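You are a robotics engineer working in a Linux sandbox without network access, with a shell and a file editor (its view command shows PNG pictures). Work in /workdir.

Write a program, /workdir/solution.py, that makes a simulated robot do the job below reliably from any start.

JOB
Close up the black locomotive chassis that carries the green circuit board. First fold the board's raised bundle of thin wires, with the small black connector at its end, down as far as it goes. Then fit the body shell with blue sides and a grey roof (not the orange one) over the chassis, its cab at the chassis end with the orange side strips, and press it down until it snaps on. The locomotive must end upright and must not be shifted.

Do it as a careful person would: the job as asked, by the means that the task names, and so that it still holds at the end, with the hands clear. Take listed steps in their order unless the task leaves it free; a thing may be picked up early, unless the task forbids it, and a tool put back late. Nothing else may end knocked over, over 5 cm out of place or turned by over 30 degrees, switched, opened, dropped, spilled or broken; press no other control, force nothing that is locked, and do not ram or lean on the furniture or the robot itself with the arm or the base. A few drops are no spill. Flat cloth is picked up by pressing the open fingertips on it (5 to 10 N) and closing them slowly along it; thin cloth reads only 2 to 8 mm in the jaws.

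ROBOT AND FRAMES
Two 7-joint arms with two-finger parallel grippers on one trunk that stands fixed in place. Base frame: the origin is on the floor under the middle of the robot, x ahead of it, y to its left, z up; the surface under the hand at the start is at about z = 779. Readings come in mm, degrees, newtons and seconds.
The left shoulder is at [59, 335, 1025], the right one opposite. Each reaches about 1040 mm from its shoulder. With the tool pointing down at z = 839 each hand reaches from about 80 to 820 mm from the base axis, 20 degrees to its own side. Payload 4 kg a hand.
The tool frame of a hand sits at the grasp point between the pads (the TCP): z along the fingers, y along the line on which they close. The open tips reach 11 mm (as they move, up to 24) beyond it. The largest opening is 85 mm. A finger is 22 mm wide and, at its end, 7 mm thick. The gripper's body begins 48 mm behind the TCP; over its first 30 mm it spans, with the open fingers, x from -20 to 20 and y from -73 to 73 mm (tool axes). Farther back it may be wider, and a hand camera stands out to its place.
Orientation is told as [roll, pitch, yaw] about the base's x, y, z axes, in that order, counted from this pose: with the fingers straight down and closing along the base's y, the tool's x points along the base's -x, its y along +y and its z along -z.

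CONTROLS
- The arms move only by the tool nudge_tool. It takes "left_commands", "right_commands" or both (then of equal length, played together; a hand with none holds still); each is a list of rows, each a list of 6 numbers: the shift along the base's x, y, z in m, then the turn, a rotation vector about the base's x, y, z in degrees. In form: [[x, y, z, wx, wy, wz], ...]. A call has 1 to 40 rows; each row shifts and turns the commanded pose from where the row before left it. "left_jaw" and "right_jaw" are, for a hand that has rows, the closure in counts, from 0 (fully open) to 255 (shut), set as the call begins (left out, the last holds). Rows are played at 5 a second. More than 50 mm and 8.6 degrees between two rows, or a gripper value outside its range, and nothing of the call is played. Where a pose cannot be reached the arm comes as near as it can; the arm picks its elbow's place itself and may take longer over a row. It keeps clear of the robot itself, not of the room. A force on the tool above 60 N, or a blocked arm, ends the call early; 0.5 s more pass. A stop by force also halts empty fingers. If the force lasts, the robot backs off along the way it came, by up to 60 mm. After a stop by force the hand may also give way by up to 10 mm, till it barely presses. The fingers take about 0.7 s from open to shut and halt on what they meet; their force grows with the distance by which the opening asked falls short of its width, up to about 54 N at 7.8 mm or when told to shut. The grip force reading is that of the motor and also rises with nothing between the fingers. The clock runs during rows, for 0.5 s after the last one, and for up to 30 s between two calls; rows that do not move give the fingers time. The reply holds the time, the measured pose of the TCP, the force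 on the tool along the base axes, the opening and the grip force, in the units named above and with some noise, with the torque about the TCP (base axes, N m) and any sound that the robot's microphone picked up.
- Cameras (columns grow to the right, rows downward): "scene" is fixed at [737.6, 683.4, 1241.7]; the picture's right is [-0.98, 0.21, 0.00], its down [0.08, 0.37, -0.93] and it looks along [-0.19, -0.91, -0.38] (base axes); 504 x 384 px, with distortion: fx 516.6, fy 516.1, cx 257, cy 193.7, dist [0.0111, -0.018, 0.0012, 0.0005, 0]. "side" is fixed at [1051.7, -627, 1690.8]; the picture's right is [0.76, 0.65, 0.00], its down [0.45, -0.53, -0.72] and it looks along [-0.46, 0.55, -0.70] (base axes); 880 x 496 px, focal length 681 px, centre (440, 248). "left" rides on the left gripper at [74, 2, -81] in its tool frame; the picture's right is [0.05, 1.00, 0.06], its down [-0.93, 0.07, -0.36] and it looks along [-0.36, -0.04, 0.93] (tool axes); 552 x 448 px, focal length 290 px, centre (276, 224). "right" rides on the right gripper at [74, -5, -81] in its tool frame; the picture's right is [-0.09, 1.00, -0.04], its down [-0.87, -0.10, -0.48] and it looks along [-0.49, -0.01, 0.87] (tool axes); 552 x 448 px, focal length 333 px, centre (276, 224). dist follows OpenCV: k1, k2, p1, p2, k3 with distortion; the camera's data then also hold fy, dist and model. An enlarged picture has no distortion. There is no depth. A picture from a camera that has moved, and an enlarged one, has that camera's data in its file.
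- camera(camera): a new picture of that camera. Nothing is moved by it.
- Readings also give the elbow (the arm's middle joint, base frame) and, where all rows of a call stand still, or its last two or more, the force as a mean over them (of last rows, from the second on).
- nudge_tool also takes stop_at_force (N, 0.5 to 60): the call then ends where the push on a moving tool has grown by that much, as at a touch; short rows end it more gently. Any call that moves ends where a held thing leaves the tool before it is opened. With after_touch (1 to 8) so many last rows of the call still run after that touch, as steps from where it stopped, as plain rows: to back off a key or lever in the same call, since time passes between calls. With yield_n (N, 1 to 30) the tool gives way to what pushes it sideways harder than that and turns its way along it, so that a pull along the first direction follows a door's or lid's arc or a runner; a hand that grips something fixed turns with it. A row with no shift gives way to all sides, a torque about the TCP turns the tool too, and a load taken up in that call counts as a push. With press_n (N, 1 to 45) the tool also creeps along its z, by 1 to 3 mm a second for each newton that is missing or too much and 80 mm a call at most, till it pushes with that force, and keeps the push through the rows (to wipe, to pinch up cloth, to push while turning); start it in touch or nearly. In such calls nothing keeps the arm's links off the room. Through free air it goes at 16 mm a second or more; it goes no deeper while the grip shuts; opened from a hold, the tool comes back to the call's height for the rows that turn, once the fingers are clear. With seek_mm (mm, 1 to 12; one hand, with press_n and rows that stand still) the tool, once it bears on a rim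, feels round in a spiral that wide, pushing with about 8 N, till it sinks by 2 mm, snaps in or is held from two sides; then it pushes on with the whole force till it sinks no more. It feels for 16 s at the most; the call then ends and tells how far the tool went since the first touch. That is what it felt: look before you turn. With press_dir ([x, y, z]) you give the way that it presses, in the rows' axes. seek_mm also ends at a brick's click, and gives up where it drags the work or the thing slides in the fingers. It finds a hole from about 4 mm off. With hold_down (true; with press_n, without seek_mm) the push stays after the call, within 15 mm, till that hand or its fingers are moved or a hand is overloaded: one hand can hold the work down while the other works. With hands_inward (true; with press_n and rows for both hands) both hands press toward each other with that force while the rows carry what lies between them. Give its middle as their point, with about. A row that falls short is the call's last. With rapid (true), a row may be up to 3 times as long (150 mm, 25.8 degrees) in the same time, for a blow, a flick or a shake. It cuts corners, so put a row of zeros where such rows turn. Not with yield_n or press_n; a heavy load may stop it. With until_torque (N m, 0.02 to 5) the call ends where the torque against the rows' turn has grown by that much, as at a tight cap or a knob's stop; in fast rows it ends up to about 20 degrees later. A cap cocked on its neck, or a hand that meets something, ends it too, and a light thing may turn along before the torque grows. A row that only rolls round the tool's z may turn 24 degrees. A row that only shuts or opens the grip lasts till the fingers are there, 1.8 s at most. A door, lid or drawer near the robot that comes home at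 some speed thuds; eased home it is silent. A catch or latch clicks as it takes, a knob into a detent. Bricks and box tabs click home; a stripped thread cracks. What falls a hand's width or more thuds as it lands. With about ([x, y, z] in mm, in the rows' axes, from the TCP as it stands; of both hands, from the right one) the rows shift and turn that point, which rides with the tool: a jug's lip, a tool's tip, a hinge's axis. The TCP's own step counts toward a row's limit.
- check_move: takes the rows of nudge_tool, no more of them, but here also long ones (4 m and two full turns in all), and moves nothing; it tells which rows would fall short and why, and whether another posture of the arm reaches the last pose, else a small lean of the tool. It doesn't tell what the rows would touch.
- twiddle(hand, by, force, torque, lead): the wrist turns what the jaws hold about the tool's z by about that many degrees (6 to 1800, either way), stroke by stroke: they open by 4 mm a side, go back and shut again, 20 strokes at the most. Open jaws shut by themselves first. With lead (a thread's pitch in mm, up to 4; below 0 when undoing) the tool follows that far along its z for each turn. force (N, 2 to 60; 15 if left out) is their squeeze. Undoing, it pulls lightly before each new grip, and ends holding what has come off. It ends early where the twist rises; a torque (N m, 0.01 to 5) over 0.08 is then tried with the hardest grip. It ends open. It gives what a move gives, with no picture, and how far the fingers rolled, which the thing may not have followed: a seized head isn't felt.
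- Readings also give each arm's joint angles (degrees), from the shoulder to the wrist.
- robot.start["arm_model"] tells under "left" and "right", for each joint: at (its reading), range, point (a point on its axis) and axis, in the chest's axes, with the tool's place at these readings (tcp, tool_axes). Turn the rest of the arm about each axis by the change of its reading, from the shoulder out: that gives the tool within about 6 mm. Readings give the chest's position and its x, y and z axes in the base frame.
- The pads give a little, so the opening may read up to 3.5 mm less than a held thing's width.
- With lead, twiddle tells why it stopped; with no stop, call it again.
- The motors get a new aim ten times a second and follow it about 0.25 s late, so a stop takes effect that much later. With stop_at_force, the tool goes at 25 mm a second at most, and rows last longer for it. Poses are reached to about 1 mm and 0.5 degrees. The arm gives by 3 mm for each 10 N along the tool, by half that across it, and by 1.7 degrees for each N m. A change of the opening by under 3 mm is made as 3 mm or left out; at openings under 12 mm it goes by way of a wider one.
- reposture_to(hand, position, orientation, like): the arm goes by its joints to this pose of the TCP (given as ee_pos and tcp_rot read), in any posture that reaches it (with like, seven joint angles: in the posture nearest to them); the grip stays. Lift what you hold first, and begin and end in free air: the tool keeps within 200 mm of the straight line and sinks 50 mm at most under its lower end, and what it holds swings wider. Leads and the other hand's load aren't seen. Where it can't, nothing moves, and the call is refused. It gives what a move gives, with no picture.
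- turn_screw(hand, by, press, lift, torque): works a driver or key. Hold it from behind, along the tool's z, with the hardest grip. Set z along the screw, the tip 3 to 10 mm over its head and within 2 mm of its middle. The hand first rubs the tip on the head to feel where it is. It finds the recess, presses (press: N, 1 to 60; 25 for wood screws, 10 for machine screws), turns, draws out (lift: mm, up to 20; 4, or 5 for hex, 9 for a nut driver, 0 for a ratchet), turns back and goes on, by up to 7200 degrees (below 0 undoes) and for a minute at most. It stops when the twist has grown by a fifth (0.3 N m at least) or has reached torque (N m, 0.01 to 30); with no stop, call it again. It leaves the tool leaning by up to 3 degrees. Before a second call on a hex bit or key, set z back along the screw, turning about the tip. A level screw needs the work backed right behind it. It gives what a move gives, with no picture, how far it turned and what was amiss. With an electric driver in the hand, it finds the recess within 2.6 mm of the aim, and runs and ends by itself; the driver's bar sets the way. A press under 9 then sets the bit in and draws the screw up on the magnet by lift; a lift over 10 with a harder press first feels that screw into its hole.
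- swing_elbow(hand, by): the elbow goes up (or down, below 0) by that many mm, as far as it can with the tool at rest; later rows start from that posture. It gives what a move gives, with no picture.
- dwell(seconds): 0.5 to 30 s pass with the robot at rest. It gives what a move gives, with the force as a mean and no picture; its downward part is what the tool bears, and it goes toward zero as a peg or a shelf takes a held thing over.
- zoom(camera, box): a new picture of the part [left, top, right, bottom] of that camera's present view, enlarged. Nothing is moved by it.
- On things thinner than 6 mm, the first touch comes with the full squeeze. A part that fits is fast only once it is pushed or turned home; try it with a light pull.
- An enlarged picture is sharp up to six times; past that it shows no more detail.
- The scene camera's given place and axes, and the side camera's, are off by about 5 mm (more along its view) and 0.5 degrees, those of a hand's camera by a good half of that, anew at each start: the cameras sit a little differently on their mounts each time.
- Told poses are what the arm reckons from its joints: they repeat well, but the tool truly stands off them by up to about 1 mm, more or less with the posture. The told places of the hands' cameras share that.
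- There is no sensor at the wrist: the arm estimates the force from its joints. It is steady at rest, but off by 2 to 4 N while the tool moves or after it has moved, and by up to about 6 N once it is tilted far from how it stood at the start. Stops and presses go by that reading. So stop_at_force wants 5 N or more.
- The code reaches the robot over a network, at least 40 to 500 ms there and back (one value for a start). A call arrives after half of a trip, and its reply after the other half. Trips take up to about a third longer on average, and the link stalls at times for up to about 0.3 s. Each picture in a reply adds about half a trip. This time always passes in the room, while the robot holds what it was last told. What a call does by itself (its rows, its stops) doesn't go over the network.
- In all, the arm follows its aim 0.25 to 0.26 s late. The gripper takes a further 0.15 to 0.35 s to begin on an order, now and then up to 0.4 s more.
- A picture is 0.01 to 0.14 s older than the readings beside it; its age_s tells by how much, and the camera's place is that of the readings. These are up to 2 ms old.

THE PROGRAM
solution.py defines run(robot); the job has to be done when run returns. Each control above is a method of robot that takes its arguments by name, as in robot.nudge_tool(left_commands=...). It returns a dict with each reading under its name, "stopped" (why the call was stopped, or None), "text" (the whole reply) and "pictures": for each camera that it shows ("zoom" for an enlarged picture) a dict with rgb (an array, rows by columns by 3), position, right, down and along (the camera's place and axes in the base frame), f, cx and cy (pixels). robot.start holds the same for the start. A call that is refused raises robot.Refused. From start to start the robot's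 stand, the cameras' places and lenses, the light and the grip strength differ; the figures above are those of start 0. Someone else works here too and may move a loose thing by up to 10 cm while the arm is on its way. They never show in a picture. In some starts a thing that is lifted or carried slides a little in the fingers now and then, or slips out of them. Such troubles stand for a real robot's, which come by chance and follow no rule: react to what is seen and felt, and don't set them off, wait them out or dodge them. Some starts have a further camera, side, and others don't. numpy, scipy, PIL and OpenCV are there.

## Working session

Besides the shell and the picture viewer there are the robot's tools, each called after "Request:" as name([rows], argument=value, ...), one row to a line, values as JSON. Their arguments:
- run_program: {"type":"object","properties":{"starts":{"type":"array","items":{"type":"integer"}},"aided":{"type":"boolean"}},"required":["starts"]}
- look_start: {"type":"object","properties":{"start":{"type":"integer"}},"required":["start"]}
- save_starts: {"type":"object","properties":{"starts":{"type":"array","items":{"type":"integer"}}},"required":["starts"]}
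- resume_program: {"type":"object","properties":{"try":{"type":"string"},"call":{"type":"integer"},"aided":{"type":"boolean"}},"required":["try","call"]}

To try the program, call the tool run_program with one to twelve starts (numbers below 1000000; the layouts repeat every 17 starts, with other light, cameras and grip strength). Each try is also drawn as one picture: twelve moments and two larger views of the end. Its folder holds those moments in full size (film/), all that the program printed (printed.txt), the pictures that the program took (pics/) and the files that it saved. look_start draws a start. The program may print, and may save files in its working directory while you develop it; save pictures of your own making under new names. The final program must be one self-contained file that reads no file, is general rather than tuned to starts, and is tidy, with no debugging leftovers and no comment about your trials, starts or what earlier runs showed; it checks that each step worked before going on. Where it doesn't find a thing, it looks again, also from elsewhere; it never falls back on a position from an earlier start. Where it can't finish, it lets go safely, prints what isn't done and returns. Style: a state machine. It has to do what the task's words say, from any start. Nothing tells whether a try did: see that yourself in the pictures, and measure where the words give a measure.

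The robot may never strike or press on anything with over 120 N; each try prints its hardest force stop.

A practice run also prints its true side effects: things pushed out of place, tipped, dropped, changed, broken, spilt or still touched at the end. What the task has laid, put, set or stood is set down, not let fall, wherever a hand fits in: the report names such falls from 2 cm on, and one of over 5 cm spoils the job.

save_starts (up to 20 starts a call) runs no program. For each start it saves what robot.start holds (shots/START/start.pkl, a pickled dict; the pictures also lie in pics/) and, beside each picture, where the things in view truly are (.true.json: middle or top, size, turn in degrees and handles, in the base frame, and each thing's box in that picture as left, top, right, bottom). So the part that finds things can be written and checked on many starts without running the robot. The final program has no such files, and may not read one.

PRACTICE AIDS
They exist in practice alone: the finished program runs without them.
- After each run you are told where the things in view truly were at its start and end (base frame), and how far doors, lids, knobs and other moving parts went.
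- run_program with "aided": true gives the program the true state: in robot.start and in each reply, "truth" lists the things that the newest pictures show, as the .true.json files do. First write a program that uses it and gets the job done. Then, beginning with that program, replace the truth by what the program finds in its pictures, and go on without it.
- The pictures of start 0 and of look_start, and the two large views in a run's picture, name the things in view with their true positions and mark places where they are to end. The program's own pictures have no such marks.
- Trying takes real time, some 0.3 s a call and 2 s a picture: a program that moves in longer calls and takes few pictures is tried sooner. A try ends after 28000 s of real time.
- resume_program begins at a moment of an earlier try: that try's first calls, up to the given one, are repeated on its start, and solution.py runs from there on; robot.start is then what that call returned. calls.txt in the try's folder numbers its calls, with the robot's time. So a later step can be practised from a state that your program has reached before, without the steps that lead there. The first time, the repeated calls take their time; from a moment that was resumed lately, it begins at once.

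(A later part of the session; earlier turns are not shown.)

```bash
cd /workdir; sed 's/  */ /g' runs/012_start4/log.txt | cut -c1-170; echo; sed 's/  */ /g' runs/012_start6/log.txt | cut -c1-170 | head -105
```

```text
== CLEAR_THE_WAY t 0.0 shot 0 | harness -40.0 -25.0 shell [463.0, 10.0, 799.0] -88.0 0 ch [652.0, 98.0, 821.0]
== FIND_CHASSIS t 4.8 shot 0 | harness -40.0 -25.0 shell [463.0, 10.0, 799.0] -88.0 0 ch [652.0, 98.0, 821.0]
 search 0.57@[648, 100, 822] 0.37@[655, 104, 810] 0.34@[572, 315, 834] 0.32@[751, 193, 801] 0.32@[750, 192, 803] 0.32@[575, 292, 834]
 measure CHASSIS 17 [-1.02 -2.22 -3.30 -0.05 0.04 0.59]
== SURVEY_CHASSIS t 7.3 shot 5 | harness -40.0 -25.0 shell [463.0, 10.0, 799.0] -88.0 0 ch [652.0, 98.0, 821.0]
 measure CHASSIS 17 [ 0.07 1.32 -0.12 -0.62 0.08 -0.07]
 calib [-0.90 -0.18 1.09 0.24 -0.09 0.12] [ 649.54 98.20 816.95 0.00 0.00 108.39] 1.5
 measure CHASSIS 17 [-0.90 -0.24 0.62 -0.32 0.05 0.12]
 calib [-0.63 1.71 0.12 0.38 -0.06 0.11] [ 649.30 98.64 818.65 0.00 0.00 108.42] 1.3
 measure CHASSIS 14 [-1.17 -1.94 2.23 -0.17 0.05 0.18]
 calib [-1.41 2.44 1.72 0.27 0.22 -0.05] [ 651.11 99.43 818.69 0.00 0.00 108.74] 1.9
== CHECK_HARNESS t 26.0 shot 14 | harness -40.0 -25.0 shell [463.0, 10.0, 799.0] -88.0 0 ch [652.0, 98.0, 821.0]
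 measure CHASSIS 10 [-0.14 0.22 0.36 -0.00 -0.00 0.00]
 harness angle -41.5
== FOLD_HARNESS t 30.1 shot 15 | harness -40.0 -25.0 shell [463.0, 10.0, 799.0] -88.0 0 ch [652.0, 98.0, 821.0]
 mv True [59.04 -1.86 29.35] [ 0.00 0.63 1.60]
 mv True [57.87 -2.52 23.65] [-0.98 0.54 1.10]
== CHECK_HARNESS t 36.5 shot 15 | harness -93.7 -25.0 shell [463.0, 10.0, 799.0] -88.0 0 ch [652.0, 98.0, 821.0]
 measure CHASSIS 10 [-0.02 -0.20 -0.11 -0.01 0.02 -0.08]
 harness angle -92.5
== FOLD_HARNESS t 37.6 shot 16 | harness -93.7 -25.0 shell [463.0, 10.0, 799.0] -88.0 0 ch [652.0, 98.0, 821.0]
 mv True [59.19 -2.15 29.36] [ 0.44 -0.57 1.90]
 mv True [56.44 -2.21 21.97] [-0.09 0.03 3.20]
== CHECK_HARNESS t 44.2 shot 16 | harness -99.6 -23.1 shell [463.0, 10.0, 799.0] -88.0 0 ch [652.0, 98.0, 821.0]
 measure CHASSIS 10 [ 0.05 -0.06 0.09 -0.01 0.00 0.01]
 harness angle -98.0
== FIND_SHELL t 45.3 shot 17 | harness -99.6 -23.1 shell [463.0, 10.0, 799.0] -88.0 0 ch [652.0, 98.0, 821.0]
 search 0.72@[462, 10, 780] 0.60@[452, 13, 794] 0.54@[356, 101, 803] 0.49@[358, 86, 795] 0.40@[387, -5, 800] 0.36@[583, -20, 797]
 measure SHELL 8 [-1.53 -0.99 -1.54 -0.02 0.01 0.43]
== PICK_SHELL t 49.9 shot 20 | harness -99.6 -23.1 shell [463.0, 10.0, 799.0] -88.0 0 ch [652.0, 98.0, 821.0]
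 measure SHELL 5 [ 0.19 1.44 1.24 -0.00 -0.01 -0.06]
 measure SHELL 5 [-0.11 -0.25 0.36 0.00 -0.01 -0.03]
== SIGHT_SEAT t 71.1 shot 22 | harness -99.6 -23.1 shell [463.0, 10.0, 878.0] -88.0 0 ch [652.0, 98.0, 821.0]
 measure SHELL 5 [ 0.08 0.57 2.45 0.00 -0.27 0.03]
 held True 22.7 [ 0.08 0.57 2.45 0.00 -0.27 0.03] vs seat [64.12 84.65 41.70 -0.27 -0.17 -0.01]
 measure CHASSIS 13 [ 0.10 0.34 -0.19 -0.00 -0.06 0.02]
== LOWER_SHELL t 76.5 shot 26 | harness -99.6 -23.1 shell [605.0, 83.0, 876.0] -72.0 0 ch [652.0, 98.0, 821.0]
 measure SHELL 5 [-0.05 0.15 0.11 -0.00 -0.11 0.09]
 held True 22.7 [ 0.03 0.72 2.56 -0.00 -0.38 0.12] vs seat [-0.89 -0.95 39.89 0.27 -0.08 -0.00]
 settled [-0.25 -0.00 34.29 0.27 -0.08 -0.00]
 !! stopped in row 7 (left hand): the force on the tool changed by as much as was asked; the commanded pose now lies on the row's line, as far along as th
 mv False [-0.63 -0.50 25.69 0.27 -0.08 -0.00] [ 0.12 -0.57 0.80]
 measure SHELL 5 [-0.08 0.16 -0.21 -0.00 0.08 0.02]
 held True 22.7 [-0.06 0.88 2.34 -0.00 -0.30 0.14] vs seat [-0.71 -0.34 25.48 0.27 -0.00 0.01]
== LOWER_SHELL t 85.0 shot 28 | harness -99.6 -23.1 shell [652.0, 99.0, 871.0] -72.0 0 ch [652.0, 98.0, 821.0]
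 measure SHELL 5 [ 0.29 -0.16 -0.05 -0.00 -0.02 -0.02]
 held True 22.7 [ 0.23 0.73 2.30 -0.00 -0.33 0.11] vs seat [ 0.62 -0.40 41.99 -0.36 0.28 -0.01]
 settled [ 0.48 0.09 35.05 -0.09 -0.23 -0.04]
 !! stopped in row 15 (left hand): the force on the tool changed by as much as was asked; the commanded pose now lies on the row's line, as far along as t
 mv False [ 0.71 0.25 7.51 -0.46 -0.82 0.03] [-0.15 1.11 0.60]
 measure SHELL 5 [-0.75 -0.11 -3.30 -0.00 2.52 -0.03]
 held True 22.7 [-0.49 0.61 -1.00 -0.00 2.19 0.09] vs seat [ 0.01 0.12 4.20 -0.46 1.69 -0.01]
== SIGHT_SEAT t 95.6 shot 30 | harness -99.6 -23.1 shell [651.0, 100.0, 871.0] -72.0 3 ch [652.0, 98.0, 821.0]
 measure SHELL 5 [ 0.10 0.16 -0.05 0.00 -0.03 -0.01]
 held True 22.7 [-0.40 0.77 -1.06 -0.00 2.17 0.08] vs seat [ 63.46 86.97 39.76 0.63 2.67 0.10]
 measure CHASSIS 14 [ 0.16 -0.23 0.15 -0.01 -0.12 0.10]
== LOWER_SHELL t 100.6 shot 34 | harness -99.6 -23.1 shell [604.0, 83.0, 878.0] -72.0 1 ch [652.0, 98.0, 821.0]
 measure SHELL 5 [-0.21 -0.18 -0.21 0.00 0.09 0.03]
 held True 22.7 [-0.61 0.59 -1.26 -0.00 2.25 0.11] vs seat [-0.46 0.92 41.10 0.27 0.75 -0.10]
 settled [-0.17 0.44 34.55 0.18 0.35 0.04]
 !! stopped in row 16 (left hand): the force on the tool changed by as much as was asked; the commanded pose now lies on the row's line, as far along as t
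 mv False [ 0.07 0.90 1.41 -0.01 -0.25 0.01] [-0.13 -0.06 1.50]
 measure SHELL 5 [-0.04 -0.07 0.05 -0.00 -0.11 0.02]
 held True 22.7 [-0.65 0.52 -1.21 -0.00 2.14 0.14] vs seat [ 0.03 0.83 1.47 -0.01 -0.36 0.04]
== PRESS_SHELL t 111.8 shot 36 | harness -99.6 -23.1 shell [651.0, 100.0, 838.0] -71.0 0 ch [651.0, 98.0, 821.0]
 mv True [-0.00 0.72 1.46 0.18 -0.26 0.06] [ 0.32 0.31 4.00]
 mv True [-0.16 0.56 1.36 0.18 -0.26 0.06] [ 0.73 0.91 6.70]
 mv True [-0.06 0.47 1.26 0.09 -0.26 -0.00] [ 0.16 0.79 9.30]
 mv True [-0.32 0.61 1.06 -0.01 -0.26 0.04] [ 0.92 0.53 13.30]
 mv True [-0.72 0.46 0.94 -0.10 -0.16 0.08] [ 1.62 1.03 15.90]
 mv True [-0.94 0.40 0.62 -0.28 0.04 0.15] [ 0.41 0.28 18.40]
 !! heard: snap
 mv True [-0.75 0.46 0.03 -0.28 -0.06 0.15] [ 0.60 0.22 20.10]
 mv True [-0.54 0.30 0.35 0.27 -0.16 0.02] [-0.26 -1.07 1.90]
 mv True [-0.80 0.28 0.29 0.09 0.34 -0.00] [ 0.50 -1.02 0.90]
== CHECK_FIT t 123.8 shot 36 | harness -99.6 -23.1 shell [651.0, 99.0, 837.0] -71.0 0 ch [652.0, 98.0, 821.0]
 measure CHASSIS 14 [ 0.30 -0.11 -0.06 0.01 -0.02 -0.06]
 measure SHELL 6 [-0.82 -0.11 -0.30 0.00 0.05 0.10]
== WITHDRAW t 127.3 shot 40 | harness -99.6 -23.1 shell [651.0, 99.0, 837.0] -71.0 0 ch [652.0, 98.0, 821.0]
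end | harness -99.6 -23.1 shell [651.0, 99.0, 837.0] -71.0 0 ch [652.0, 98.0, 821.0]

== CLEAR_THE_WAY t 0.0 shot 0 | harness -40.0 None shell [626.0, -77.0, 798.0] -56.0 0 ch [821.0, 17.0, 820.0]
== FIND_CHASSIS t 4.2 shot 0 | harness -40.0 None shell [626.0, -77.0, 798.0] -56.0 0 ch [821.0, 17.0, 820.0]
 search 0.63@[820, 21, 818] 0.63@[819, 21, 819] 0.63@[820, 21, 819] 0.44@[619, -69, 810] 0.44@[621, -71, 805] 0.37@[706, 338, 801]
 measure CHASSIS 17 [-2.97 -6.22 -7.19 -0.26 -0.24 -0.05]
== SURVEY_CHASSIS t 6.5 shot 5 | harness -40.0 -25.0 shell [626.0, -77.0, 798.0] -56.0 0 ch [821.0, 17.0, 820.0]
 measure CHASSIS 17 [ 0.81 0.88 1.52 -0.12 -0.07 -0.13]
 calib [-1.76 -4.11 -3.31 -0.03 -0.19 0.00] [ 818.52 16.88 813.82 0.00 0.00 108.51] 1.4
 measure CHASSIS 17 [-2.45 0.62 0.40 -0.15 0.00 0.02]
 calib [-2.10 -1.94 -7.34 0.10 -0.38 0.12] [ 816.20 14.94 817.56 0.00 0.00 108.30] 2.4
 measure CHASSIS 0 [-0.00 0.00 0.00 -0.00 0.00 0.00]
 measure CHASSIS 17 [-2.84 -2.01 -4.60 -0.54 0.11 -0.60]
 calib [-2.25 -0.05 -3.00 -0.05 -0.13 -0.07] [ 821.03 16.79 817.06 0.00 0.00 108.63] 3.0
== CHECK_HARNESS t 27.2 shot 15 | harness -40.0 -25.0 shell [626.0, -77.0, 798.0] -56.0 0 ch [821.0, 17.0, 820.0]
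 measure CHASSIS 9 [-0.13 0.22 -0.09 -0.01 0.01 -0.02]
 harness angle -41.5
== FOLD_HARNESS t 32.7 shot 16 | harness -40.0 -25.0 shell [626.0, -77.0, 798.0] -56.0 0 ch [821.0, 17.0, 820.0]
 mv True [58.73 -2.18 30.25] [ 1.48 -0.92 0.90]
 mv True [56.61 -2.52 24.55] [ 1.32 -1.08 0.60]
== CHECK_HARNESS t 39.1 shot 16 | harness -94.4 -28.1 shell [626.0, -77.0, 798.0] -56.0 0 ch [821.0, 17.0, 820.0]
 measure CHASSIS 9 [ 0.29 -0.18 -0.06 -0.01 0.00 -0.04]
 harness angle -93.5
== FOLD_HARNESS t 40.3 shot 17 | harness -94.4 -28.1 shell [626.0, -77.0, 798.0] -56.0 0 ch [821.0, 17.0, 820.0]
 mv True [58.98 -2.25 30.21] [ 1.52 -0.83 -1.30]
 mv True [56.13 -1.92 23.11] [ 1.42 -1.43 -0.90]
== CHECK_HARNESS t 46.9 shot 17 | harness -98.8 -26.1 shell [626.0, -77.0, 798.0] -56.0 0 ch [821.0, 17.0, 820.0]
 measure CHASSIS 9 [-0.01 -0.06 -0.07 -0.01 0.01 -0.06]
 harness angle -97.5
== FOLD_HARNESS t 48.1 shot 18 | harness -98.8 -26.1 shell [626.0, -77.0, 798.0] -56.0 0 ch [821.0, 17.0, 820.0]
 mv True [58.61 -2.63 29.88] [ 1.30 0.09 -1.50]
 mv True [56.12 -2.44 22.88] [ 1.42 1.10 1.20]
== CHECK_HARNESS t 54.7 shot 18 | harness -99.0 -25.6 shell [626.0, -77.0, 798.0] -56.0 0 ch [821.0, 17.0, 820.0]
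 measure CHASSIS 9 [-0.16 -0.15 0.47 -0.01 -0.01 -0.02]
 harness angle -97.5
== FOLD_HARNESS t 55.9 shot 19 | harness -99.0 -25.6 shell [626.0, -77.0, 798.0] -56.0 0 ch [821.0, 17.0, 820.0]
 mv True [59.25 -2.93 29.51] [ 0.54 -0.60 -0.40]
 mv True [56.09 -2.52 22.51] [ 1.61 -0.86 1.80]
== CHECK_HARNESS t 62.8 shot 19 | harness -99.1 -25.1 shell [626.0, -77.0, 798.0] -56.0 0 ch [822.0, 17.0, 820.0]
 measure CHASSIS 9 [-0.19 0.19 -0.31 -0.01 0.02 -0.05]
 harness angle -98.0
== FIND_SHELL t 64.0 shot 20 | harness -99.1 -25.1 shell [626.0, -77.0, 798.0] -56.0 0 ch [822.0, 17.0, 820.0]
 search 0.59@[493, -2, 800] 0.49@[613, -65, 797] 0.39@[629, 3, 790] 0.39@[692, -170, 793] 0.37@[759, -103, 788] 0.36@[519, 39, 776]
 measure SHELL 1 [ 2.01 -0.62 -0.07 0.00 0.00 0.28]
 measure SHELL 2 [-4.21 1.84 4.60 -0.00 -0.03 2.19]
 search 0.77@[630, -75, 774] 0.77@[630, -75, 774] 0.49@[333, -16, 755] 0.45@[324, 5, 754] 0.38@[496, 4, 782] 0.37@[602, 76, 794]
 measure SHELL 8 [-1.16 -0.82 -0.64 -0.00 -0.01 0.56]
== PICK_SHELL t 81.0 shot 28 | harness -99.1 -25.1 shell [626.0, -77.0, 798.0] -56.0 0 ch [822.0, 17.0, 820.0]
 measure SHELL 5 [ 0.76 0.70 0.46 -0.00 -0.01 0.06]
 measure SHELL 5 [ 0.13 0.14 -0.02 0.00 -0.03 -0.02]
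 !! stopped in row 4 (left hand): the held thing left the tool; the commanded pose is now the measured one
== FIND_SHELL t 106.0 shot 30 | harness -99.1 -25.1 shell [626.0, -75.0, 798.0] -56.0 0 ch [822.0, 17.0, 820.0]
 search 0.69@[628, -72, 776] 0.54@[619, -75, 792] 0.41@[580, -121, 787] 0.41@[528, -49, 755] 0.33@[623, 30, 768] 0.28@[496, -54, 768]
 measure SHELL 8 [-1.05 -0.76 -0.82 -0.03 -0.01 -0.07]
== PICK_SHELL t 110.5 shot 33 | harness -99.1 -25.1 shell [626.0, -75.0, 798.0] -56.0 0 ch [822.0, 17.0, 820.0]
 measure SHELL 5 [ 1.01 0.65 0.55 -0.00 -0.01 0.00]
 measure SHELL 5 [ 0.05 -0.28 0.16 0.00 -0.03 -0.05]
 !! stopped in row 4 (left hand): the held thing left the tool; the commanded pose is now the measured one
== FIND_SHELL t 134.7 shot 35 | harness -99.1 -25.1 shell [632.0, -84.0, 798.0] -55.0 0 ch [822.0, 17.0, 820.0]
 search 0.69@[635, -81, 775] 0.54@[622, -83, 796] 0.43@[584, -125, 790] 0.38@[518, -68, 786] 0.33@[362, -133, 752] 0.31@[688, -70, 792]
 measure SHELL 8 [-1.20 -0.88 -1.05 -0.04 -0.00 0.20]
== PICK_SHELL t 139.2 shot 38 | harness -99.1 -25.1 shell [632.0, -84.0, 798.0] -55.0 0 ch [822.0, 17.0, 820.0]
 measure SHELL 5 [ 0.98 0.86 0.55 0.00 -0.01 -0.01]
 measure SHELL 5 [ 0.01 0.05 0.40 0.00 -0.02 -0.05]
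== SIGHT_SEAT t 161.5 shot 40 | harness -99.1 -25.1 shell [632.0, -84.0, 878.0] -56.0 0 ch [822.0, 17.0, 820.0]
 measure SHELL 5 [ 0.16 -0.56 2.68 0.00 -0.97 -0.16]
 held True 22.7 [ 0.16 -0.56 2.68 0.00 -0.97 -0.16] vs seat [80.71 91.69 34.10 0.23 -1.07 -0.30]
 measure CHASSIS 16 [ 0.52 -0.27 0.37 -0.05 -0.00 0.03]
== LOWER_SHELL t 166.9 shot 44 | harness -99.1 -25.1 shell [773.0, 2.0, 872.0] -71.0 3 ch [822.0, 17.0, 820.0]
 measure SHELL 5 [-1.32 0.08 -2.79 0.00 2.68 0.26]
 held True 22.7 [-1.11 -0.47 -0.13 0.00 1.71 0.09] vs seat [-0.82 0.51 38.73 -0.15 2.61 0.14]
 settled [ 0.14 0.28 35.96 0.08 0.01 -0.05]
 !! heard: snap
 !! stopped in row 16 (left hand): the force on the tool changed by as much as was asked; the commanded pose now lies on the row's line, as far along as t
 mv False [ 0.24 0.48 2.11 0.00 -0.39 -0.09] [-0.88 2.09 -0.40]
 measure SHELL 5 [ 0.03 -0.03 -1.14 0.00 -0.16 -0.11]
 held True 22.7 [-1.12 -0.50 -1.27 0.01 1.55 -0.02] vs seat [ 0.28 0.45 0.97 0.00 -0.55 -0.20]
== PRESS_SHELL t 180.4 shot 46 | harness -99.0 -25.1 shell [821.0, 18.0, 835.0] -72.0 0 ch [821.0, 17.0, 820.0]
 mv True [ 0.19 0.41 1.16 0.08 -0.45 -0.16] [-0.25 2.40 -1.60]
 mv True [ 0.35 0.15 1.75 -0.39 -0.34 -0.19] [-0.28 1.99 0.10]
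== CHECK_FIT t 185.0 shot 46 | harness -99.0 -25.1 shell [820.0, 18.0, 835.0] -72.0 0 ch [821.0, 17.0, 820.0]
 !! left hand out of reach, approached as far as the arm can: row 2 (row 2: joint 4 at its end (1 is at the shoulder); short by 2.0 mm and 4.0 degrees)
 measure CHASSIS 6 [ 0.31 0.68 -9.66 -0.01 -0.02 -0.19]
 measure SHELL 4 [-0.04 0.05 8.62 -0.01 0.01 -0.01]
== FIND_SHELL t 186.2 shot 50 | harness -99.0 -25.1 shell [820.0, 18.0, 835.0] -72.0 0 ch [821.0, 17.0, 820.0]
 search 0.51@[864, 107, 765] 0.48@[885, 58, 764] 0.48@[885, 58, 765] 0.40@[750, -124, 793] 0.28@[441, 50, 770] 0.24@[508, -50, 779]
 measure SHELL 2 [ -0.10 -9.06 0.64 0.01 0.04 -10.33]
 measure SHELL 1 [ 2.51 0.66 -0.13 -0.00 -0.00 -0.35]
 search 0.49@[330, -85, 776] 0.48@[321, -52, 781] 0.36@[592, -24, 793] 0.35@[322, 152, 797] 0.35@[590, -94, 792] 0.31@[374, -343, 766]
 measure SHELL 1 [-3.97 -1.69 0.16 0.00 0.00 0.69]
 measure SHELL 1 [-0.61 2.92 0.44 0.00 0.01 -0.17]
 search 0.57@[879, 24, 762] 0.57@[878, 24, 762] 0.50@[852, 90, 760] 0.43@[766, -125, 795] 0.37@[779, -78, 759] 0.23@[611, -125, 755]
 measure SHELL 3 [ 2.55 3.04 2.89 -0.01 0.02 -0.65]
 measure SHELL 2 [-2.28 -5.24 2.26 0.02 0.05 -0.79]
 measure SHELL 1 [ 0.90 -1.22 -0.09 0.00 -0.00 0.70]
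 search 0.58@[898, -10, 765] 0.57@[898, -10, 765] 0.46@[769, 563, 765] 0.37@[606, 332, 794] 0.29@[684, 199, 758] 0.26@[499, 103, 787]
 measure SHELL 2 [-0.50 4.48 -0.62 0.00 -0.00 3.83]
 measure SHELL 1 [-2.64 -0.56 -0.33 0.00 -0.00 0.12]
 search 0.46@[292, 82, 796] 0.38@[267, 259, 799] 0.38@[518, 192, 794] 0.34@[518, 127, 792] 0.32@[590, 353, 780] 0.30@[306, -138, 759]
 measure SHELL 1 [ 1.63 2.72 -0.06 -0.00 0.00 -0.88]
 search 0.50@[258, -387, 775] 0.37@[519, -245, 794] 0.35@[347, -488, 758] 0.35@[522, -314, 789] 0.31@[276, -150, 785] 0.29@[437, -580, 780]
 measure SHELL 1 [ 0.36 -0.30 -0.02 0.00 0.00 0.10]
 search 0.50@[693, 621, 762] 0.50@[693, 620, 763] 0.49@[670, 608, 790] 0.49@[670, 608, 791] 0.38@[497, 425, 794] 0.32@[647, 290, 775]
 measure SHELL 1 [-2.43 0.44 0.24 0.00 0.00 -0.12]
 measure SHELL 2 [ 4.98 0.99 -1.06 0.01 -0.00 3.02]
== WITHDRAW t 273.2 shot 83 | harness -99.0 -25.0 shell [820.0, 18.0, 835.0] -72.0 0 ch [821.0, 17.0, 820.0]
Not done: the blue shell is not snapped onto the chassis.
```

```bash
cd /workdir/dev && wc -l parts/* && cat build.sh && cat parts/a_vision.py
```

```text
  323 parts/a_vision.py
   36 parts/b_hand0.py
  133 parts/b_robot.py
  326 parts/c_job.py
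   67 parts/collect1.py
   47 parts/z_debug.py
   35 parts/z_log.py
  967 total
#!/bin/sh
cd /workdir/dev
if [ "$1" = final ]; then cat parts/a_vision.py parts/b_robot.py parts/c_job.py > ../solution.py
else cat parts/a_vision.py parts/b_robot.py parts/c_job.py parts/z_log.py parts/z_debug.py $1 > ../solution.py; fi
python3 -c "import sys; sys.dont_write_bytecode=True; sys.path.insert(0,'/workdir'); import solution" && wc -l ../solution.py
"""Close up a model locomotive: fold its wire harness, then snap the blue shell on.

Lengths are in mm, angles in degrees, forces in N. Poses are 4 x 4 matrices.
The left hand does the work and its camera does the looking.
"""
from dataclasses import dataclass
from enum import Enum, auto

import cv2
import numpy as np
from numpy.linalg import inv, norm
from scipy.optimize import least_squares
from scipy.spatial.transform import Rotation


# ------------------------------------------------------------------ geometry

def shift(x=0.0, y=0.0, z=0.0):
    pose = np.eye(4)
    pose[:3, 3] = x, y, z
    return pose


def turn(x=0.0, y=0.0, z=0.0):
    """A turn by this rotation vector."""
    pose = np.eye(4)
    pose[:3, :3] = Rotation.from_rotvec([x, y, z], degrees=True).as_matrix()
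    return pose


def from_twist(twist):
    return shift(*twist[:3]) @ turn(*twist[3:])


def to_twist(pose):
    return np.r_[pose[:3, 3], Rotation.from_matrix(pose[:3, :3]).as_rotvec(degrees=True)]


def apply(pose, points):
    return np.asarray(points, float) @ pose[:3, :3].T + pose[:3, 3]


def heading(pose):
    return np.degrees(np.arctan2(pose[1, 0], pose[0, 0]))


def grid(counts, step):
    """Points of the xy plane, so many steps to each side of the origin along x and y."""
    y, x = (np.mgrid[-counts[1]:counts[1], -counts[0]:counts[0]] + 0.5) * step
    return np.dstack([x, y, np.zeros(x.shape)])


# -------------------------------------------------------- what the things are

def tones(rgb):
    """Log brightness and two log colour ratios: exposure and cast only offset them."""
    r, g, b = np.moveaxis(np.log(np.asarray(rgb, np.float32) + 20), -1, 0)
    return np.stack([(r + g + b) / 3, 2 * (r - g), 1.5 * (b - (r + g) / 2)], -1)


class Model:
    """A thing as coloured boxes (x0, x1, y0, y1, z0, z1, colour), with landmarks
    (x, y, z, radius) at which its look is distinct enough to measure by."""

    def __init__(self, boxes, landmarks, background):
        self.corners = np.array([box[:6] for box in boxes], float).reshape(-1, 3, 2).transpose(0, 2, 1)
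        self.breadths = np.median(self.corners[:, 1] - self.corners[:, 0], axis=1)
        self.tones = tones([box[6] for box in boxes] + [background])
        self.landmarks = np.array(landmarks, float)

    def cast(self, eye, points, finest=0.0):
        """For the rays from eye through points: the first box hit (-1 for none), and how
        far along the ray, the point itself being at 1. Boxes under finest are left out."""
        rays = np.float32(points - eye).reshape(-1, 3).T.copy()
        inverse = 1 / np.where(rays == 0, np.float32(1e-9), rays)
        first = np.full(rays.shape[1], -1)
        nearest = np.full(rays.shape[1], np.inf, np.float32)
        for index in np.flatnonzero(self.breadths >= finest):
            a, b = np.float32(self.corners[index] - eye)[:, :, None] * inverse
            enter, leave = np.minimum(a, b).max(0), np.maximum(a, b).min(0)
            hit = (enter <= leave) & (leave > 0) & (enter < nearest)
            first[hit], nearest[hit] = index, enter[hit]
        return first.reshape(points.shape[:-1]), nearest.reshape(points.shape[:-1])


def both_sides(x0, x1, y0, y1, *rest):
    return [(x0, x1, y0, y1, *rest), (x0, x1, -y1, -y0, *rest)]


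BLACK, SOOT, GREY, LIGHT_GREY, WHITE = ((level,) * 3 for level in (22, 38, 65, 110, 160))
RED, ORANGE, YELLOW, BRASS = (120, 40, 40), (150, 72, 38), (150, 140, 50), (85, 70, 42)
GREEN, BLUE, PURPLE = (70, 100, 80), (30, 62, 80), (65, 42, 100)

# The chassis's origin is where the middle of the shell's rim seats; x points to the cab end.
SILL_MARKS = (-89.95, -73.0, -58.2, -44.15, -27.85, -13.8, 4.9, 21.05, 36.4, 53.75, 71.3, 88.8)
CHASSIS = Model(
    [(-92.5, 92.5, -18, 18, -5.1, 0, SOOT),                     # deck
     (-101, 101, -16, 16, -5.1, -0.5, SOOT),                    # end platforms
     (-100, 100, -16, 16, -20, -5.1, BLACK),                    # pilots, trucks and tank
     (-80, 80, -8.5, 8.5, 0, 10, BLACK),                        # drive
     (-33.5, -18.5, -7.5, 7.5, 2, 14, BRASS),                   # flywheels
     (24.5, 39.5, -7.5, 7.5, 2, 14, BRASS),
     (-18, 24, -8, 8, 10, 23, BLACK),                           # motor
     (-72, -37, 6.3, 7.7, 10, 11.4, RED),                       # pickup leads
     (42, 68, -4.7, -3.3, 10, 11.4, RED),
     (-35, 38, -8.5, 8.5, 23.5, 24.9, GREEN),                   # circuit board
     (21.2, 29.8, -5.65, 4.15, 24.9, 26.4, SOOT),               # chip and its label
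     (22.2, 28.8, -4.65, 3.15, 26.4, 26.5, WHITE),
     *both_sides(-74.5, -42.5, 12, 17.5, 0, 4.4, SOOT),         # boxes on the walkway
     *both_sides(40.7, 91.7, 11.8, 17.9, 0, 5.2, SOOT),         # cab base and its strips
     *both_sides(40.7, 91.7, 17.9, 18.1, 0, 5.2, ORANGE),
     *((x - 0.7, x + 0.7, -0.7, 0.7, 1.4, 1.5, WHITE) for x in (-95.35, 95.35)),    # coupler screws
     *((x - 1.15, x + 1.15, 18, 18.07, -3.05, -1.15, WHITE) for x in SILL_MARKS)],
    [*((x, 18.07, -2.1, 1.9) for x in SILL_MARKS),
     *((x, 18.1, 2.6, 3.5) for x in (40.7, 91.7)),
     *((x, 0, 1.5, 1.7) for x in (-95.35, 95.35)),
     (25.5, -0.75, 26.5, 4.8)],
    background=(75, 73, 62))

# The shell's origin is the middle of its rim; x points to the cab end.
SHELL = Model(
    [(-92, 92, -11.4, 11.4, 0, 13, GREY),                       # skirt
     (-92, 78, -11.4, 11.4, 13, 32.3, BLUE),                    # hood and its roof
     (-92, 78, -11.4, 11.4, 32.3, 34, LIGHT_GREY),
     (78, 92, -11.4, 11.4, 13, 19.5, BLUE),                     # nose and its roof
     (78, 92, -11.4, 11.4, 19.5, 20.5, LIGHT_GREY),
     (51, 77.5, -17.3, 17.3, 5.7, 13, GREY),                    # cab and its roof
     (51, 77.5, -17.3, 17.3, 13, 30, BLUE),
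     (51, 77.5, -17.3, 17.3, 30, 32, LIGHT_GREY),
     (-26.35, -17.35, -3, 3, 34, 35.4, SOOT),                   # exhaust
     (-91, 91, -10.4, 10.4, -0.1, 0, BLACK),                    # open underside
     *both_sides(-86.5, -41.3, 11.4, 11.7, 15.1, 29.7, SOOT),   # side grilles
     (-85.5, -45.6, -7.45, 7.45, 34, 34.2, SOOT),               # roof grille and its slats
     *((x - 0.25, x + 0.25, -7.3, 7.3, 34.2, 34.3, LIGHT_GREY) for x in np.linspace(-84.8, -46.6, 20))],
    [*((x, y, 34.2, 2.6) for x in (-84.8, -46.6) for y in (-7.45, 7.45)),
     *((x, y, z, 1.9) for x in (-86.5, -41.3) for y in (-11.2, 11.2) for z in (15.1, 29.7)),
     (-21.85, 0, 35.4, 6.5)],
    background=(140, 140, 140))

# The harness as seen from the side. Its origin is its hinge; x points to the connector.
HARNESS = Model(
    [(6, 19, -0.1, 0.1, -1.3, 0, PURPLE),
     (8, 20, -0.1, 0.2, -2.8, -1.6, YELLOW),
     (19, 30, -0.1, 0.1, -3.3, 4.5, BLACK),
     (26.4, 28, 0, 0.2, -1.2, 0.4, LIGHT_GREY)],
    [], background=SOOT)
HINGE = shift(40, -2, 30)
FOLDED_SLOPE = 36.2                     # how far below level the harness points at its stop
DECK_HEIGHT = 37.3                      # of the chassis's origin above the bench


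# -------------------------------------------------------------------- vision

# Standard errors; those of a pose are along, then about, its x, y and z.
LANDMARK_ERROR = 0.07
MOUNT_ERROR = np.array([3, 3, 3, 0.3, 0.3, 0.3])
ARM_ERROR = np.array([0.2, 0.2, 0.2, 0.05, 0.05, 0.05])


class Picture:
    """One picture. It is read at points given in its camera's frame."""

    def __init__(self, data):
        self.blurred = {0: tones(data["rgb"])}
        self.size = np.array(self.blurred[0].shape[1::-1])
        self.focal = data["f"]
        self.centre = np.array([data["cx"], data["cy"]]) - 0.5
        self.camera = shift(*data["position"])
        axes = np.column_stack([data["right"], data["down"], data["along"]])
        self.camera[:3, :3] = Rotation.from_matrix(axes).as_matrix()

    def project(self, points):
        return self.centre + self.focal * points[..., :2] / np.maximum(points[..., 2:], 1)

    def shows(self, point, radius):
        pixel, margin = self.project(point), radius * self.focal / max(point[2], 1)
        return bool(np.all((pixel > margin) & (pixel < self.size - 1 - margin)))

    def sample(self, points, step):
        """The tones at a grid of points that lie step apart."""
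        blur = int(0.5 * step * self.focal / max(points[..., 2].mean(), 50))
        if blur not in self.blurred:
            self.blurred[blur] = cv2.GaussianBlur(self.blurred[0], (0, 0), blur)
        pixels = np.float32(np.clip(self.project(points), -1, self.size))
        return cv2.remap(self.blurred[blur], pixels, None, cv2.INTER_LINEAR, borderMode=cv2.BORDER_REPLICATE)


def peak_of(scores):
    """The best score and its place, in steps from the middle, finer than a step."""
    scores = np.where(abs(scores) <= 1, scores, 0)
    row, column = np.add(np.unravel_index(scores[1:-1, 1:-1].argmax(), np.subtract(scores.shape, 2)), 1)
    lines = np.array([scores[row, column - 1:column + 2], scores[row - 1:row + 2, column]])
    fraction = (lines[:, 2] - lines[:, 0]) / np.maximum(lines @ [-2, 4, -2], 1e-6)
    return scores[row, column], [column, row] + np.clip(fraction, -0.5, 0.5) - len(scores) // 2


def match(picture, model, pose, plane, size, reach, step):
    """Draw the model at pose onto a patch of a plane (both in the camera's frame), and slide
    the drawing over the picture. Gives the best likeness and the shift that has it.
    Of the background, only a narrow border round the model is compared."""
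    slack = int(np.ceil(reach / step)) + 1
    points = apply(plane, grid([round(half / step) + slack for half in size], step))
    to_model = inv(pose)
    boxes, _ = model.cast(to_model[:3, 3], apply(to_model, points[slack:-slack, slack:-slack]), step)
    mask = cv2.dilate(np.uint8(boxes >= 0), np.ones((3, 3)), iterations=int(np.ceil(6 / step)))
    seen, drawn = (cv2.GaussianBlur(image, (0, 0), 0.8)
                   for image in (picture.sample(points, step), model.tones[boxes]))
    likeness, place = peak_of(cv2.matchTemplate(seen, drawn, cv2.TM_CCOEFF_NORMED, mask=mask))
    return likeness, plane[:3, :2] @ place * step


def match_whole(picture, model, pose, tilt, reach, step):
    """Slide the whole model in a plane tilted about its length. Gives the likeness and the pose."""
    plane = pose @ shift(z=12) @ turn(x=tilt)
    likeness, slide = match(picture, model, pose, plane, (120, 50), reach, step)
    return likeness, shift(*slide) @ pose


def ranked(matches):
    return sorted(matches, key=lambda found: -found[0])


def align(picture, model, pose, reach):
    """Better a rough pose in place, distance and heading. Gives the likeness and the pose."""
    eye = inv(pose)[:3, 3]
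    tilt = np.degrees(np.arctan2(-eye[1], eye[2]))
    away = pose[:3, 3] / norm(pose[:3, 3])
    for span in (1, 0.7, 0.4, 0.2):
        trials = (shift(*away * depth * span) @ pose @ turn(z=spin * span)
                  for depth in (-10, 0, 10) for spin in (-4, 0, 4))
        likeness, pose = ranked(match_whole(picture, model, trial, tilt, reach, 1.2) for trial in trials)[0]
        reach = 6
    return likeness, pose


def search(picture, model, level):
    """The likeliest poses of a model that stands anywhere on a level plane, the best first."""
    found = []
    for spot in grid((6, 6), 130).reshape(-1, 3):
        place = level @ shift(*spot)
        if picture.shows(place[:3, 3], 0) and norm(place[:3, 3]) < 650:
            found += ranked(match_whole(picture, model, place @ turn(z=spin), 0, 85, 3.5)
                            for spin in range(0, 360, 9))[:1]
    return ranked(align(picture, model, pose, 12) for _, pose in ranked(found)[:6])


@dataclass
class Sighting:
    """A thing's pose in the frame of a camera, with where that camera was said to be."""
    camera: np.ndarray
    pose: np.ndarray
    covariance: np.ndarray
    landmarks: int


def find_landmarks(pictures, model, pose, reach):
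    """The landmarks seen within reach of where the pose has them, and the rays to them."""
    eye = inv(pose)[:3, 3]
    points, rays = [], []
    for *point, radius in model.landmarks[model.cast(eye, model.landmarks[:, :3])[1] > 0.99]:
        place = apply(pose, point)
        showing = [picture for picture in pictures if picture.shows(place, radius + 0.5)]
        if showing:
            sharpest = max(showing, key=lambda picture: picture.focal)
            likeness, slide = match(sharpest, model, pose, shift(*place), (radius, radius), reach,
                                    max(0.12, reach / 20))
            if likeness > 0.5:
                points.append(point)
                rays.append((place + slide) / place[2])
    return np.reshape(points, (-1, 3)), np.reshape(rays, (-1, 3))


def measure(pictures, model, guess, doubt, reaches=(4, 1.2, 0.8)):
    """Fit a pose to the landmarks in pictures taken from one place.
    doubt tells how far the guess may be off, along and about the model's axes."""
    twist = np.zeros(6)
    for reach in reaches:
        points, rays = find_landmarks(pictures, model, guess @ from_twist(twist), reach)

        def misses(trial):
            places = apply(guess @ from_twist(trial), points)
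            return (places - rays * places[:, 2:])[:, :2].ravel() / LANDMARK_ERROR

        for tolerance in np.geomspace(reach, 0.2, 8) / LANDMARK_ERROR:
            miss = misses(twist)
            slopes = np.column_stack([(misses(twist + 0.01 * axis) - miss) / 0.01 for axis in np.eye(6)])
            trust = 1 / (1 + (norm(miss.reshape(-1, 2), axis=1) / tolerance) ** 2) ** 2
            weighted = slopes.T * trust.repeat(2)
            covariance = inv(weighted @ slopes + np.diag(1 / np.square(doubt)))
            twist -= covariance @ (weighted @ miss + twist / np.square(doubt))
    return Sighting(pictures[0].camera, guess @ from_twist(twist), covariance, int(np.sum(trust > 0.03)))


def levelled(pose):
    return shift(*pose[:3, 3]) @ turn(z=heading(pose))


def calibrate(sightings):
    """From sightings of one level thing: how the camera truly sits against its told place,
    where the thing is, and the worst disagreement, in standard errors."""
    rough = levelled(sightings[-1].camera @ sightings[-1].pose)
    weights = [inv(np.linalg.cholesky(seen.covariance + np.diag(ARM_ERROR ** 2))) for seen in sightings]

    def unpack(values):
        return from_twist(values[:6]), rough @ shift(*values[6:9]) @ turn(z=values[9])

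    def misfits(values):
        correction, thing = unpack(values)
        return np.ravel([values[:6] / MOUNT_ERROR,
                         *(weight @ to_twist(inv(seen.camera @ correction @ seen.pose) @ thing)
                           for seen, weight in zip(sightings, weights))])

    fit = least_squares(misfits, np.zeros(10))
    return *unpack(fit.x), abs(fit.fun).max()


def harness_slope(picture, hinge):
    """How far below level the harness points, given its hinge in the camera's frame."""
    def likeness(slope):
        pose = hinge @ turn(y=slope)
        return match(picture, HARNESS, pose, pose @ shift(18) @ turn(x=90), (12, 5), 0, 0.2)[0]

    return max(np.arange(-65, 50, 0.5), key=likeness)
```

```bash
cd /workdir/dev && cat parts/b_robot.py
```

```text
# ----------------------------------------------------------------- the robot

OPEN, AJAR, GRIP, SHUT = 110, 150, 208, 255     # jaw closures
FAST, CARRY, SLOW, CREEP = 40, 20, 5, 2.5       # mm a row
TOUCH = 6                                       # force that ends a guarded move


class Hand:
    def __init__(self, robot, side):
        self.robot, self.side, self.reply = robot, side, robot.start
        self.aim = self.pose
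        self.sounds = ""

    @property
    def pose(self):
        """At the TCP, with z toward the wrist and y along the line on which the jaws close."""
        roll, pitch, yaw = self.reply[self.side + "_tcp_rot"]
        return shift(*self.reply[self.side + "_ee_pos"]) @ turn(z=yaw) @ turn(y=pitch) @ turn(x=roll)

    @property
    def opening(self):
        return self.reply[self.side + "_width"]

    @property
    def force(self):
        return np.array(self.reply[self.side + "_force"])

    def rows(self, target, step):
        travel, angle = target[:3, 3] - self.aim[:3, 3], to_twist(target @ inv(self.aim))[3:]
        count = max(1, int(np.ceil(max(norm(travel), 5 * norm(angle)) / step)))
        return [(np.r_[travel / 1000, angle] / count).tolist()] * count

    def reaches(self, target):
        reply = self.robot.check_move(**{self.side + "_commands": self.rows(target, 3 * FAST)})
        return "fall short" not in reply["text"]

    def move(self, target, step=FAST, jaw=None, rest=0, **options):
        """Go straight to target and stay for rest rows. Tells whether nothing cut that short."""
        rows = self.rows(target, step) + [[0.0] * 6] * rest
        if jaw is not None:
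            options[self.side + "_jaw"] = jaw
        for first in range(0, len(rows), 40):
            self.reply = self.robot.nudge_tool(**{self.side + "_commands": rows[first:first + 40]}, **options)
            self.sounds += str(self.reply.get("heard", ""))
            if self.reply["stopped"] or "out of reach" in self.reply["text"]:
                self.aim = self.pose
                return False
        self.aim = target
        return True

    def set_jaw(self, closure):
        self.move(self.aim, jaw=closure, rest=6)

    def rise_to(self, height, step=CARRY):
        return self.aim[2, 3] >= height or self.move(shift(z=height - self.aim[2, 3]) @ self.aim, step)

    def settle(self, target):
        """Reach target closely in heading and across the jaws. The arm ignores very small
        steps, so each correction backs off and comes in again."""
        for _ in range(5):
            miss = to_twist(self.pose @ inv(target))[3:]
            if abs(miss[2]) < 0.15 and norm(miss) < 0.4:
                break
            self.move(shift(z=6) @ target @ turn(y=2))
            self.move(target, SLOW)
            self.aim = self.aim @ turn(*0.5 * to_twist(inv(target) @ self.pose)[3:])
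        for _ in range(4):
            self.move(shift(z=7) @ target)
            self.move(target, CREEP)
            miss = self.pose[:3, 3] - target[:3, 3]
            if abs(miss @ target[:3, 1]) < 0.25:
                break
            self.aim = shift(*0.7 * miss) @ self.aim


class Eye:
    """The camera on a hand. It takes and gives poses in the base frame."""

    GAZE = np.radians(18)       # from the fingers' direction to the middle of the view they leave free

    def __init__(self, robot, hand):
        self.robot, self.hand = robot, hand
        self.lens = Picture(robot.start["pictures"][hand.side])
        self.told_mount = inv(hand.pose) @ self.lens.camera
        self.correction = np.eye(4)

    def viewpoint(self, target, distance, aside=0.0):
        """The hand's pose, turned like target, that has target's origin in free view."""
        line = np.array([distance * np.sin(self.GAZE), -aside, -distance * np.cos(self.GAZE)])
        return target @ shift(*-line - (self.told_mount @ self.correction)[:3, 3])

    def zoom(self, point, radius):
        """A picture of what lies within radius of a point."""
        point = apply(inv(self.hand.pose @ self.told_mount @ self.correction), point)
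        share = 2 * radius * self.lens.focal / max(point[2], 1) / self.lens.size.min()
        half = np.clip(share, 1 / 6, 1) * self.lens.size / 2
        middle = np.clip(self.lens.project(point), half, self.lens.size - half)
        box = np.r_[middle - half, middle + half].round().astype(int).tolist()
        return Picture(self.robot.zoom(camera=self.hand.side, box=box)["pictures"]["zoom"])

    def close_ups(self, pose, spots):
        return [self.zoom(apply(pose, spot[:3]), spot[3]) for spot in spots]

    def place_of(self, view):
        return view.camera @ self.correction

    def pose_of(self, sighting):
        return self.place_of(sighting) @ sighting.pose

    def candidates(self, model, height):
        """Where in the present view the model may stand at this height, the likeliest first."""
        picture = Picture(self.robot.camera(camera=self.hand.side)["pictures"][self.hand.side])
        camera = self.place_of(picture)
        poses = []
        for likeness, pose in search(picture, model, inv(camera) @ shift(*camera[:2, 3], height)):
            if likeness > 0.4 and all(norm(to_twist(inv(pose) @ other)) > 25 for other in poses):
                poses.append(pose)
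        return [camera @ pose for pose in poses[:3]]

    def align(self, model, rough):
        picture = self.zoom(rough[:3, 3], 130)
        camera = self.place_of(picture)
        return camera @ align(picture, model, inv(camera) @ rough, 20)[1]

    def measure(self, pictures, model, guess, doubt):
        return measure(pictures, model, inv(self.place_of(pictures[0])) @ guess, doubt)

    def onto_level(self, pose, height):
        """The pose moved along the line of sight to a known height."""
        line = pose[:3, 3] - (self.hand.pose @ self.told_mount @ self.correction)[:3, 3]
        return shift(*line * (height - pose[2, 3]) / line[2]) @ pose
```

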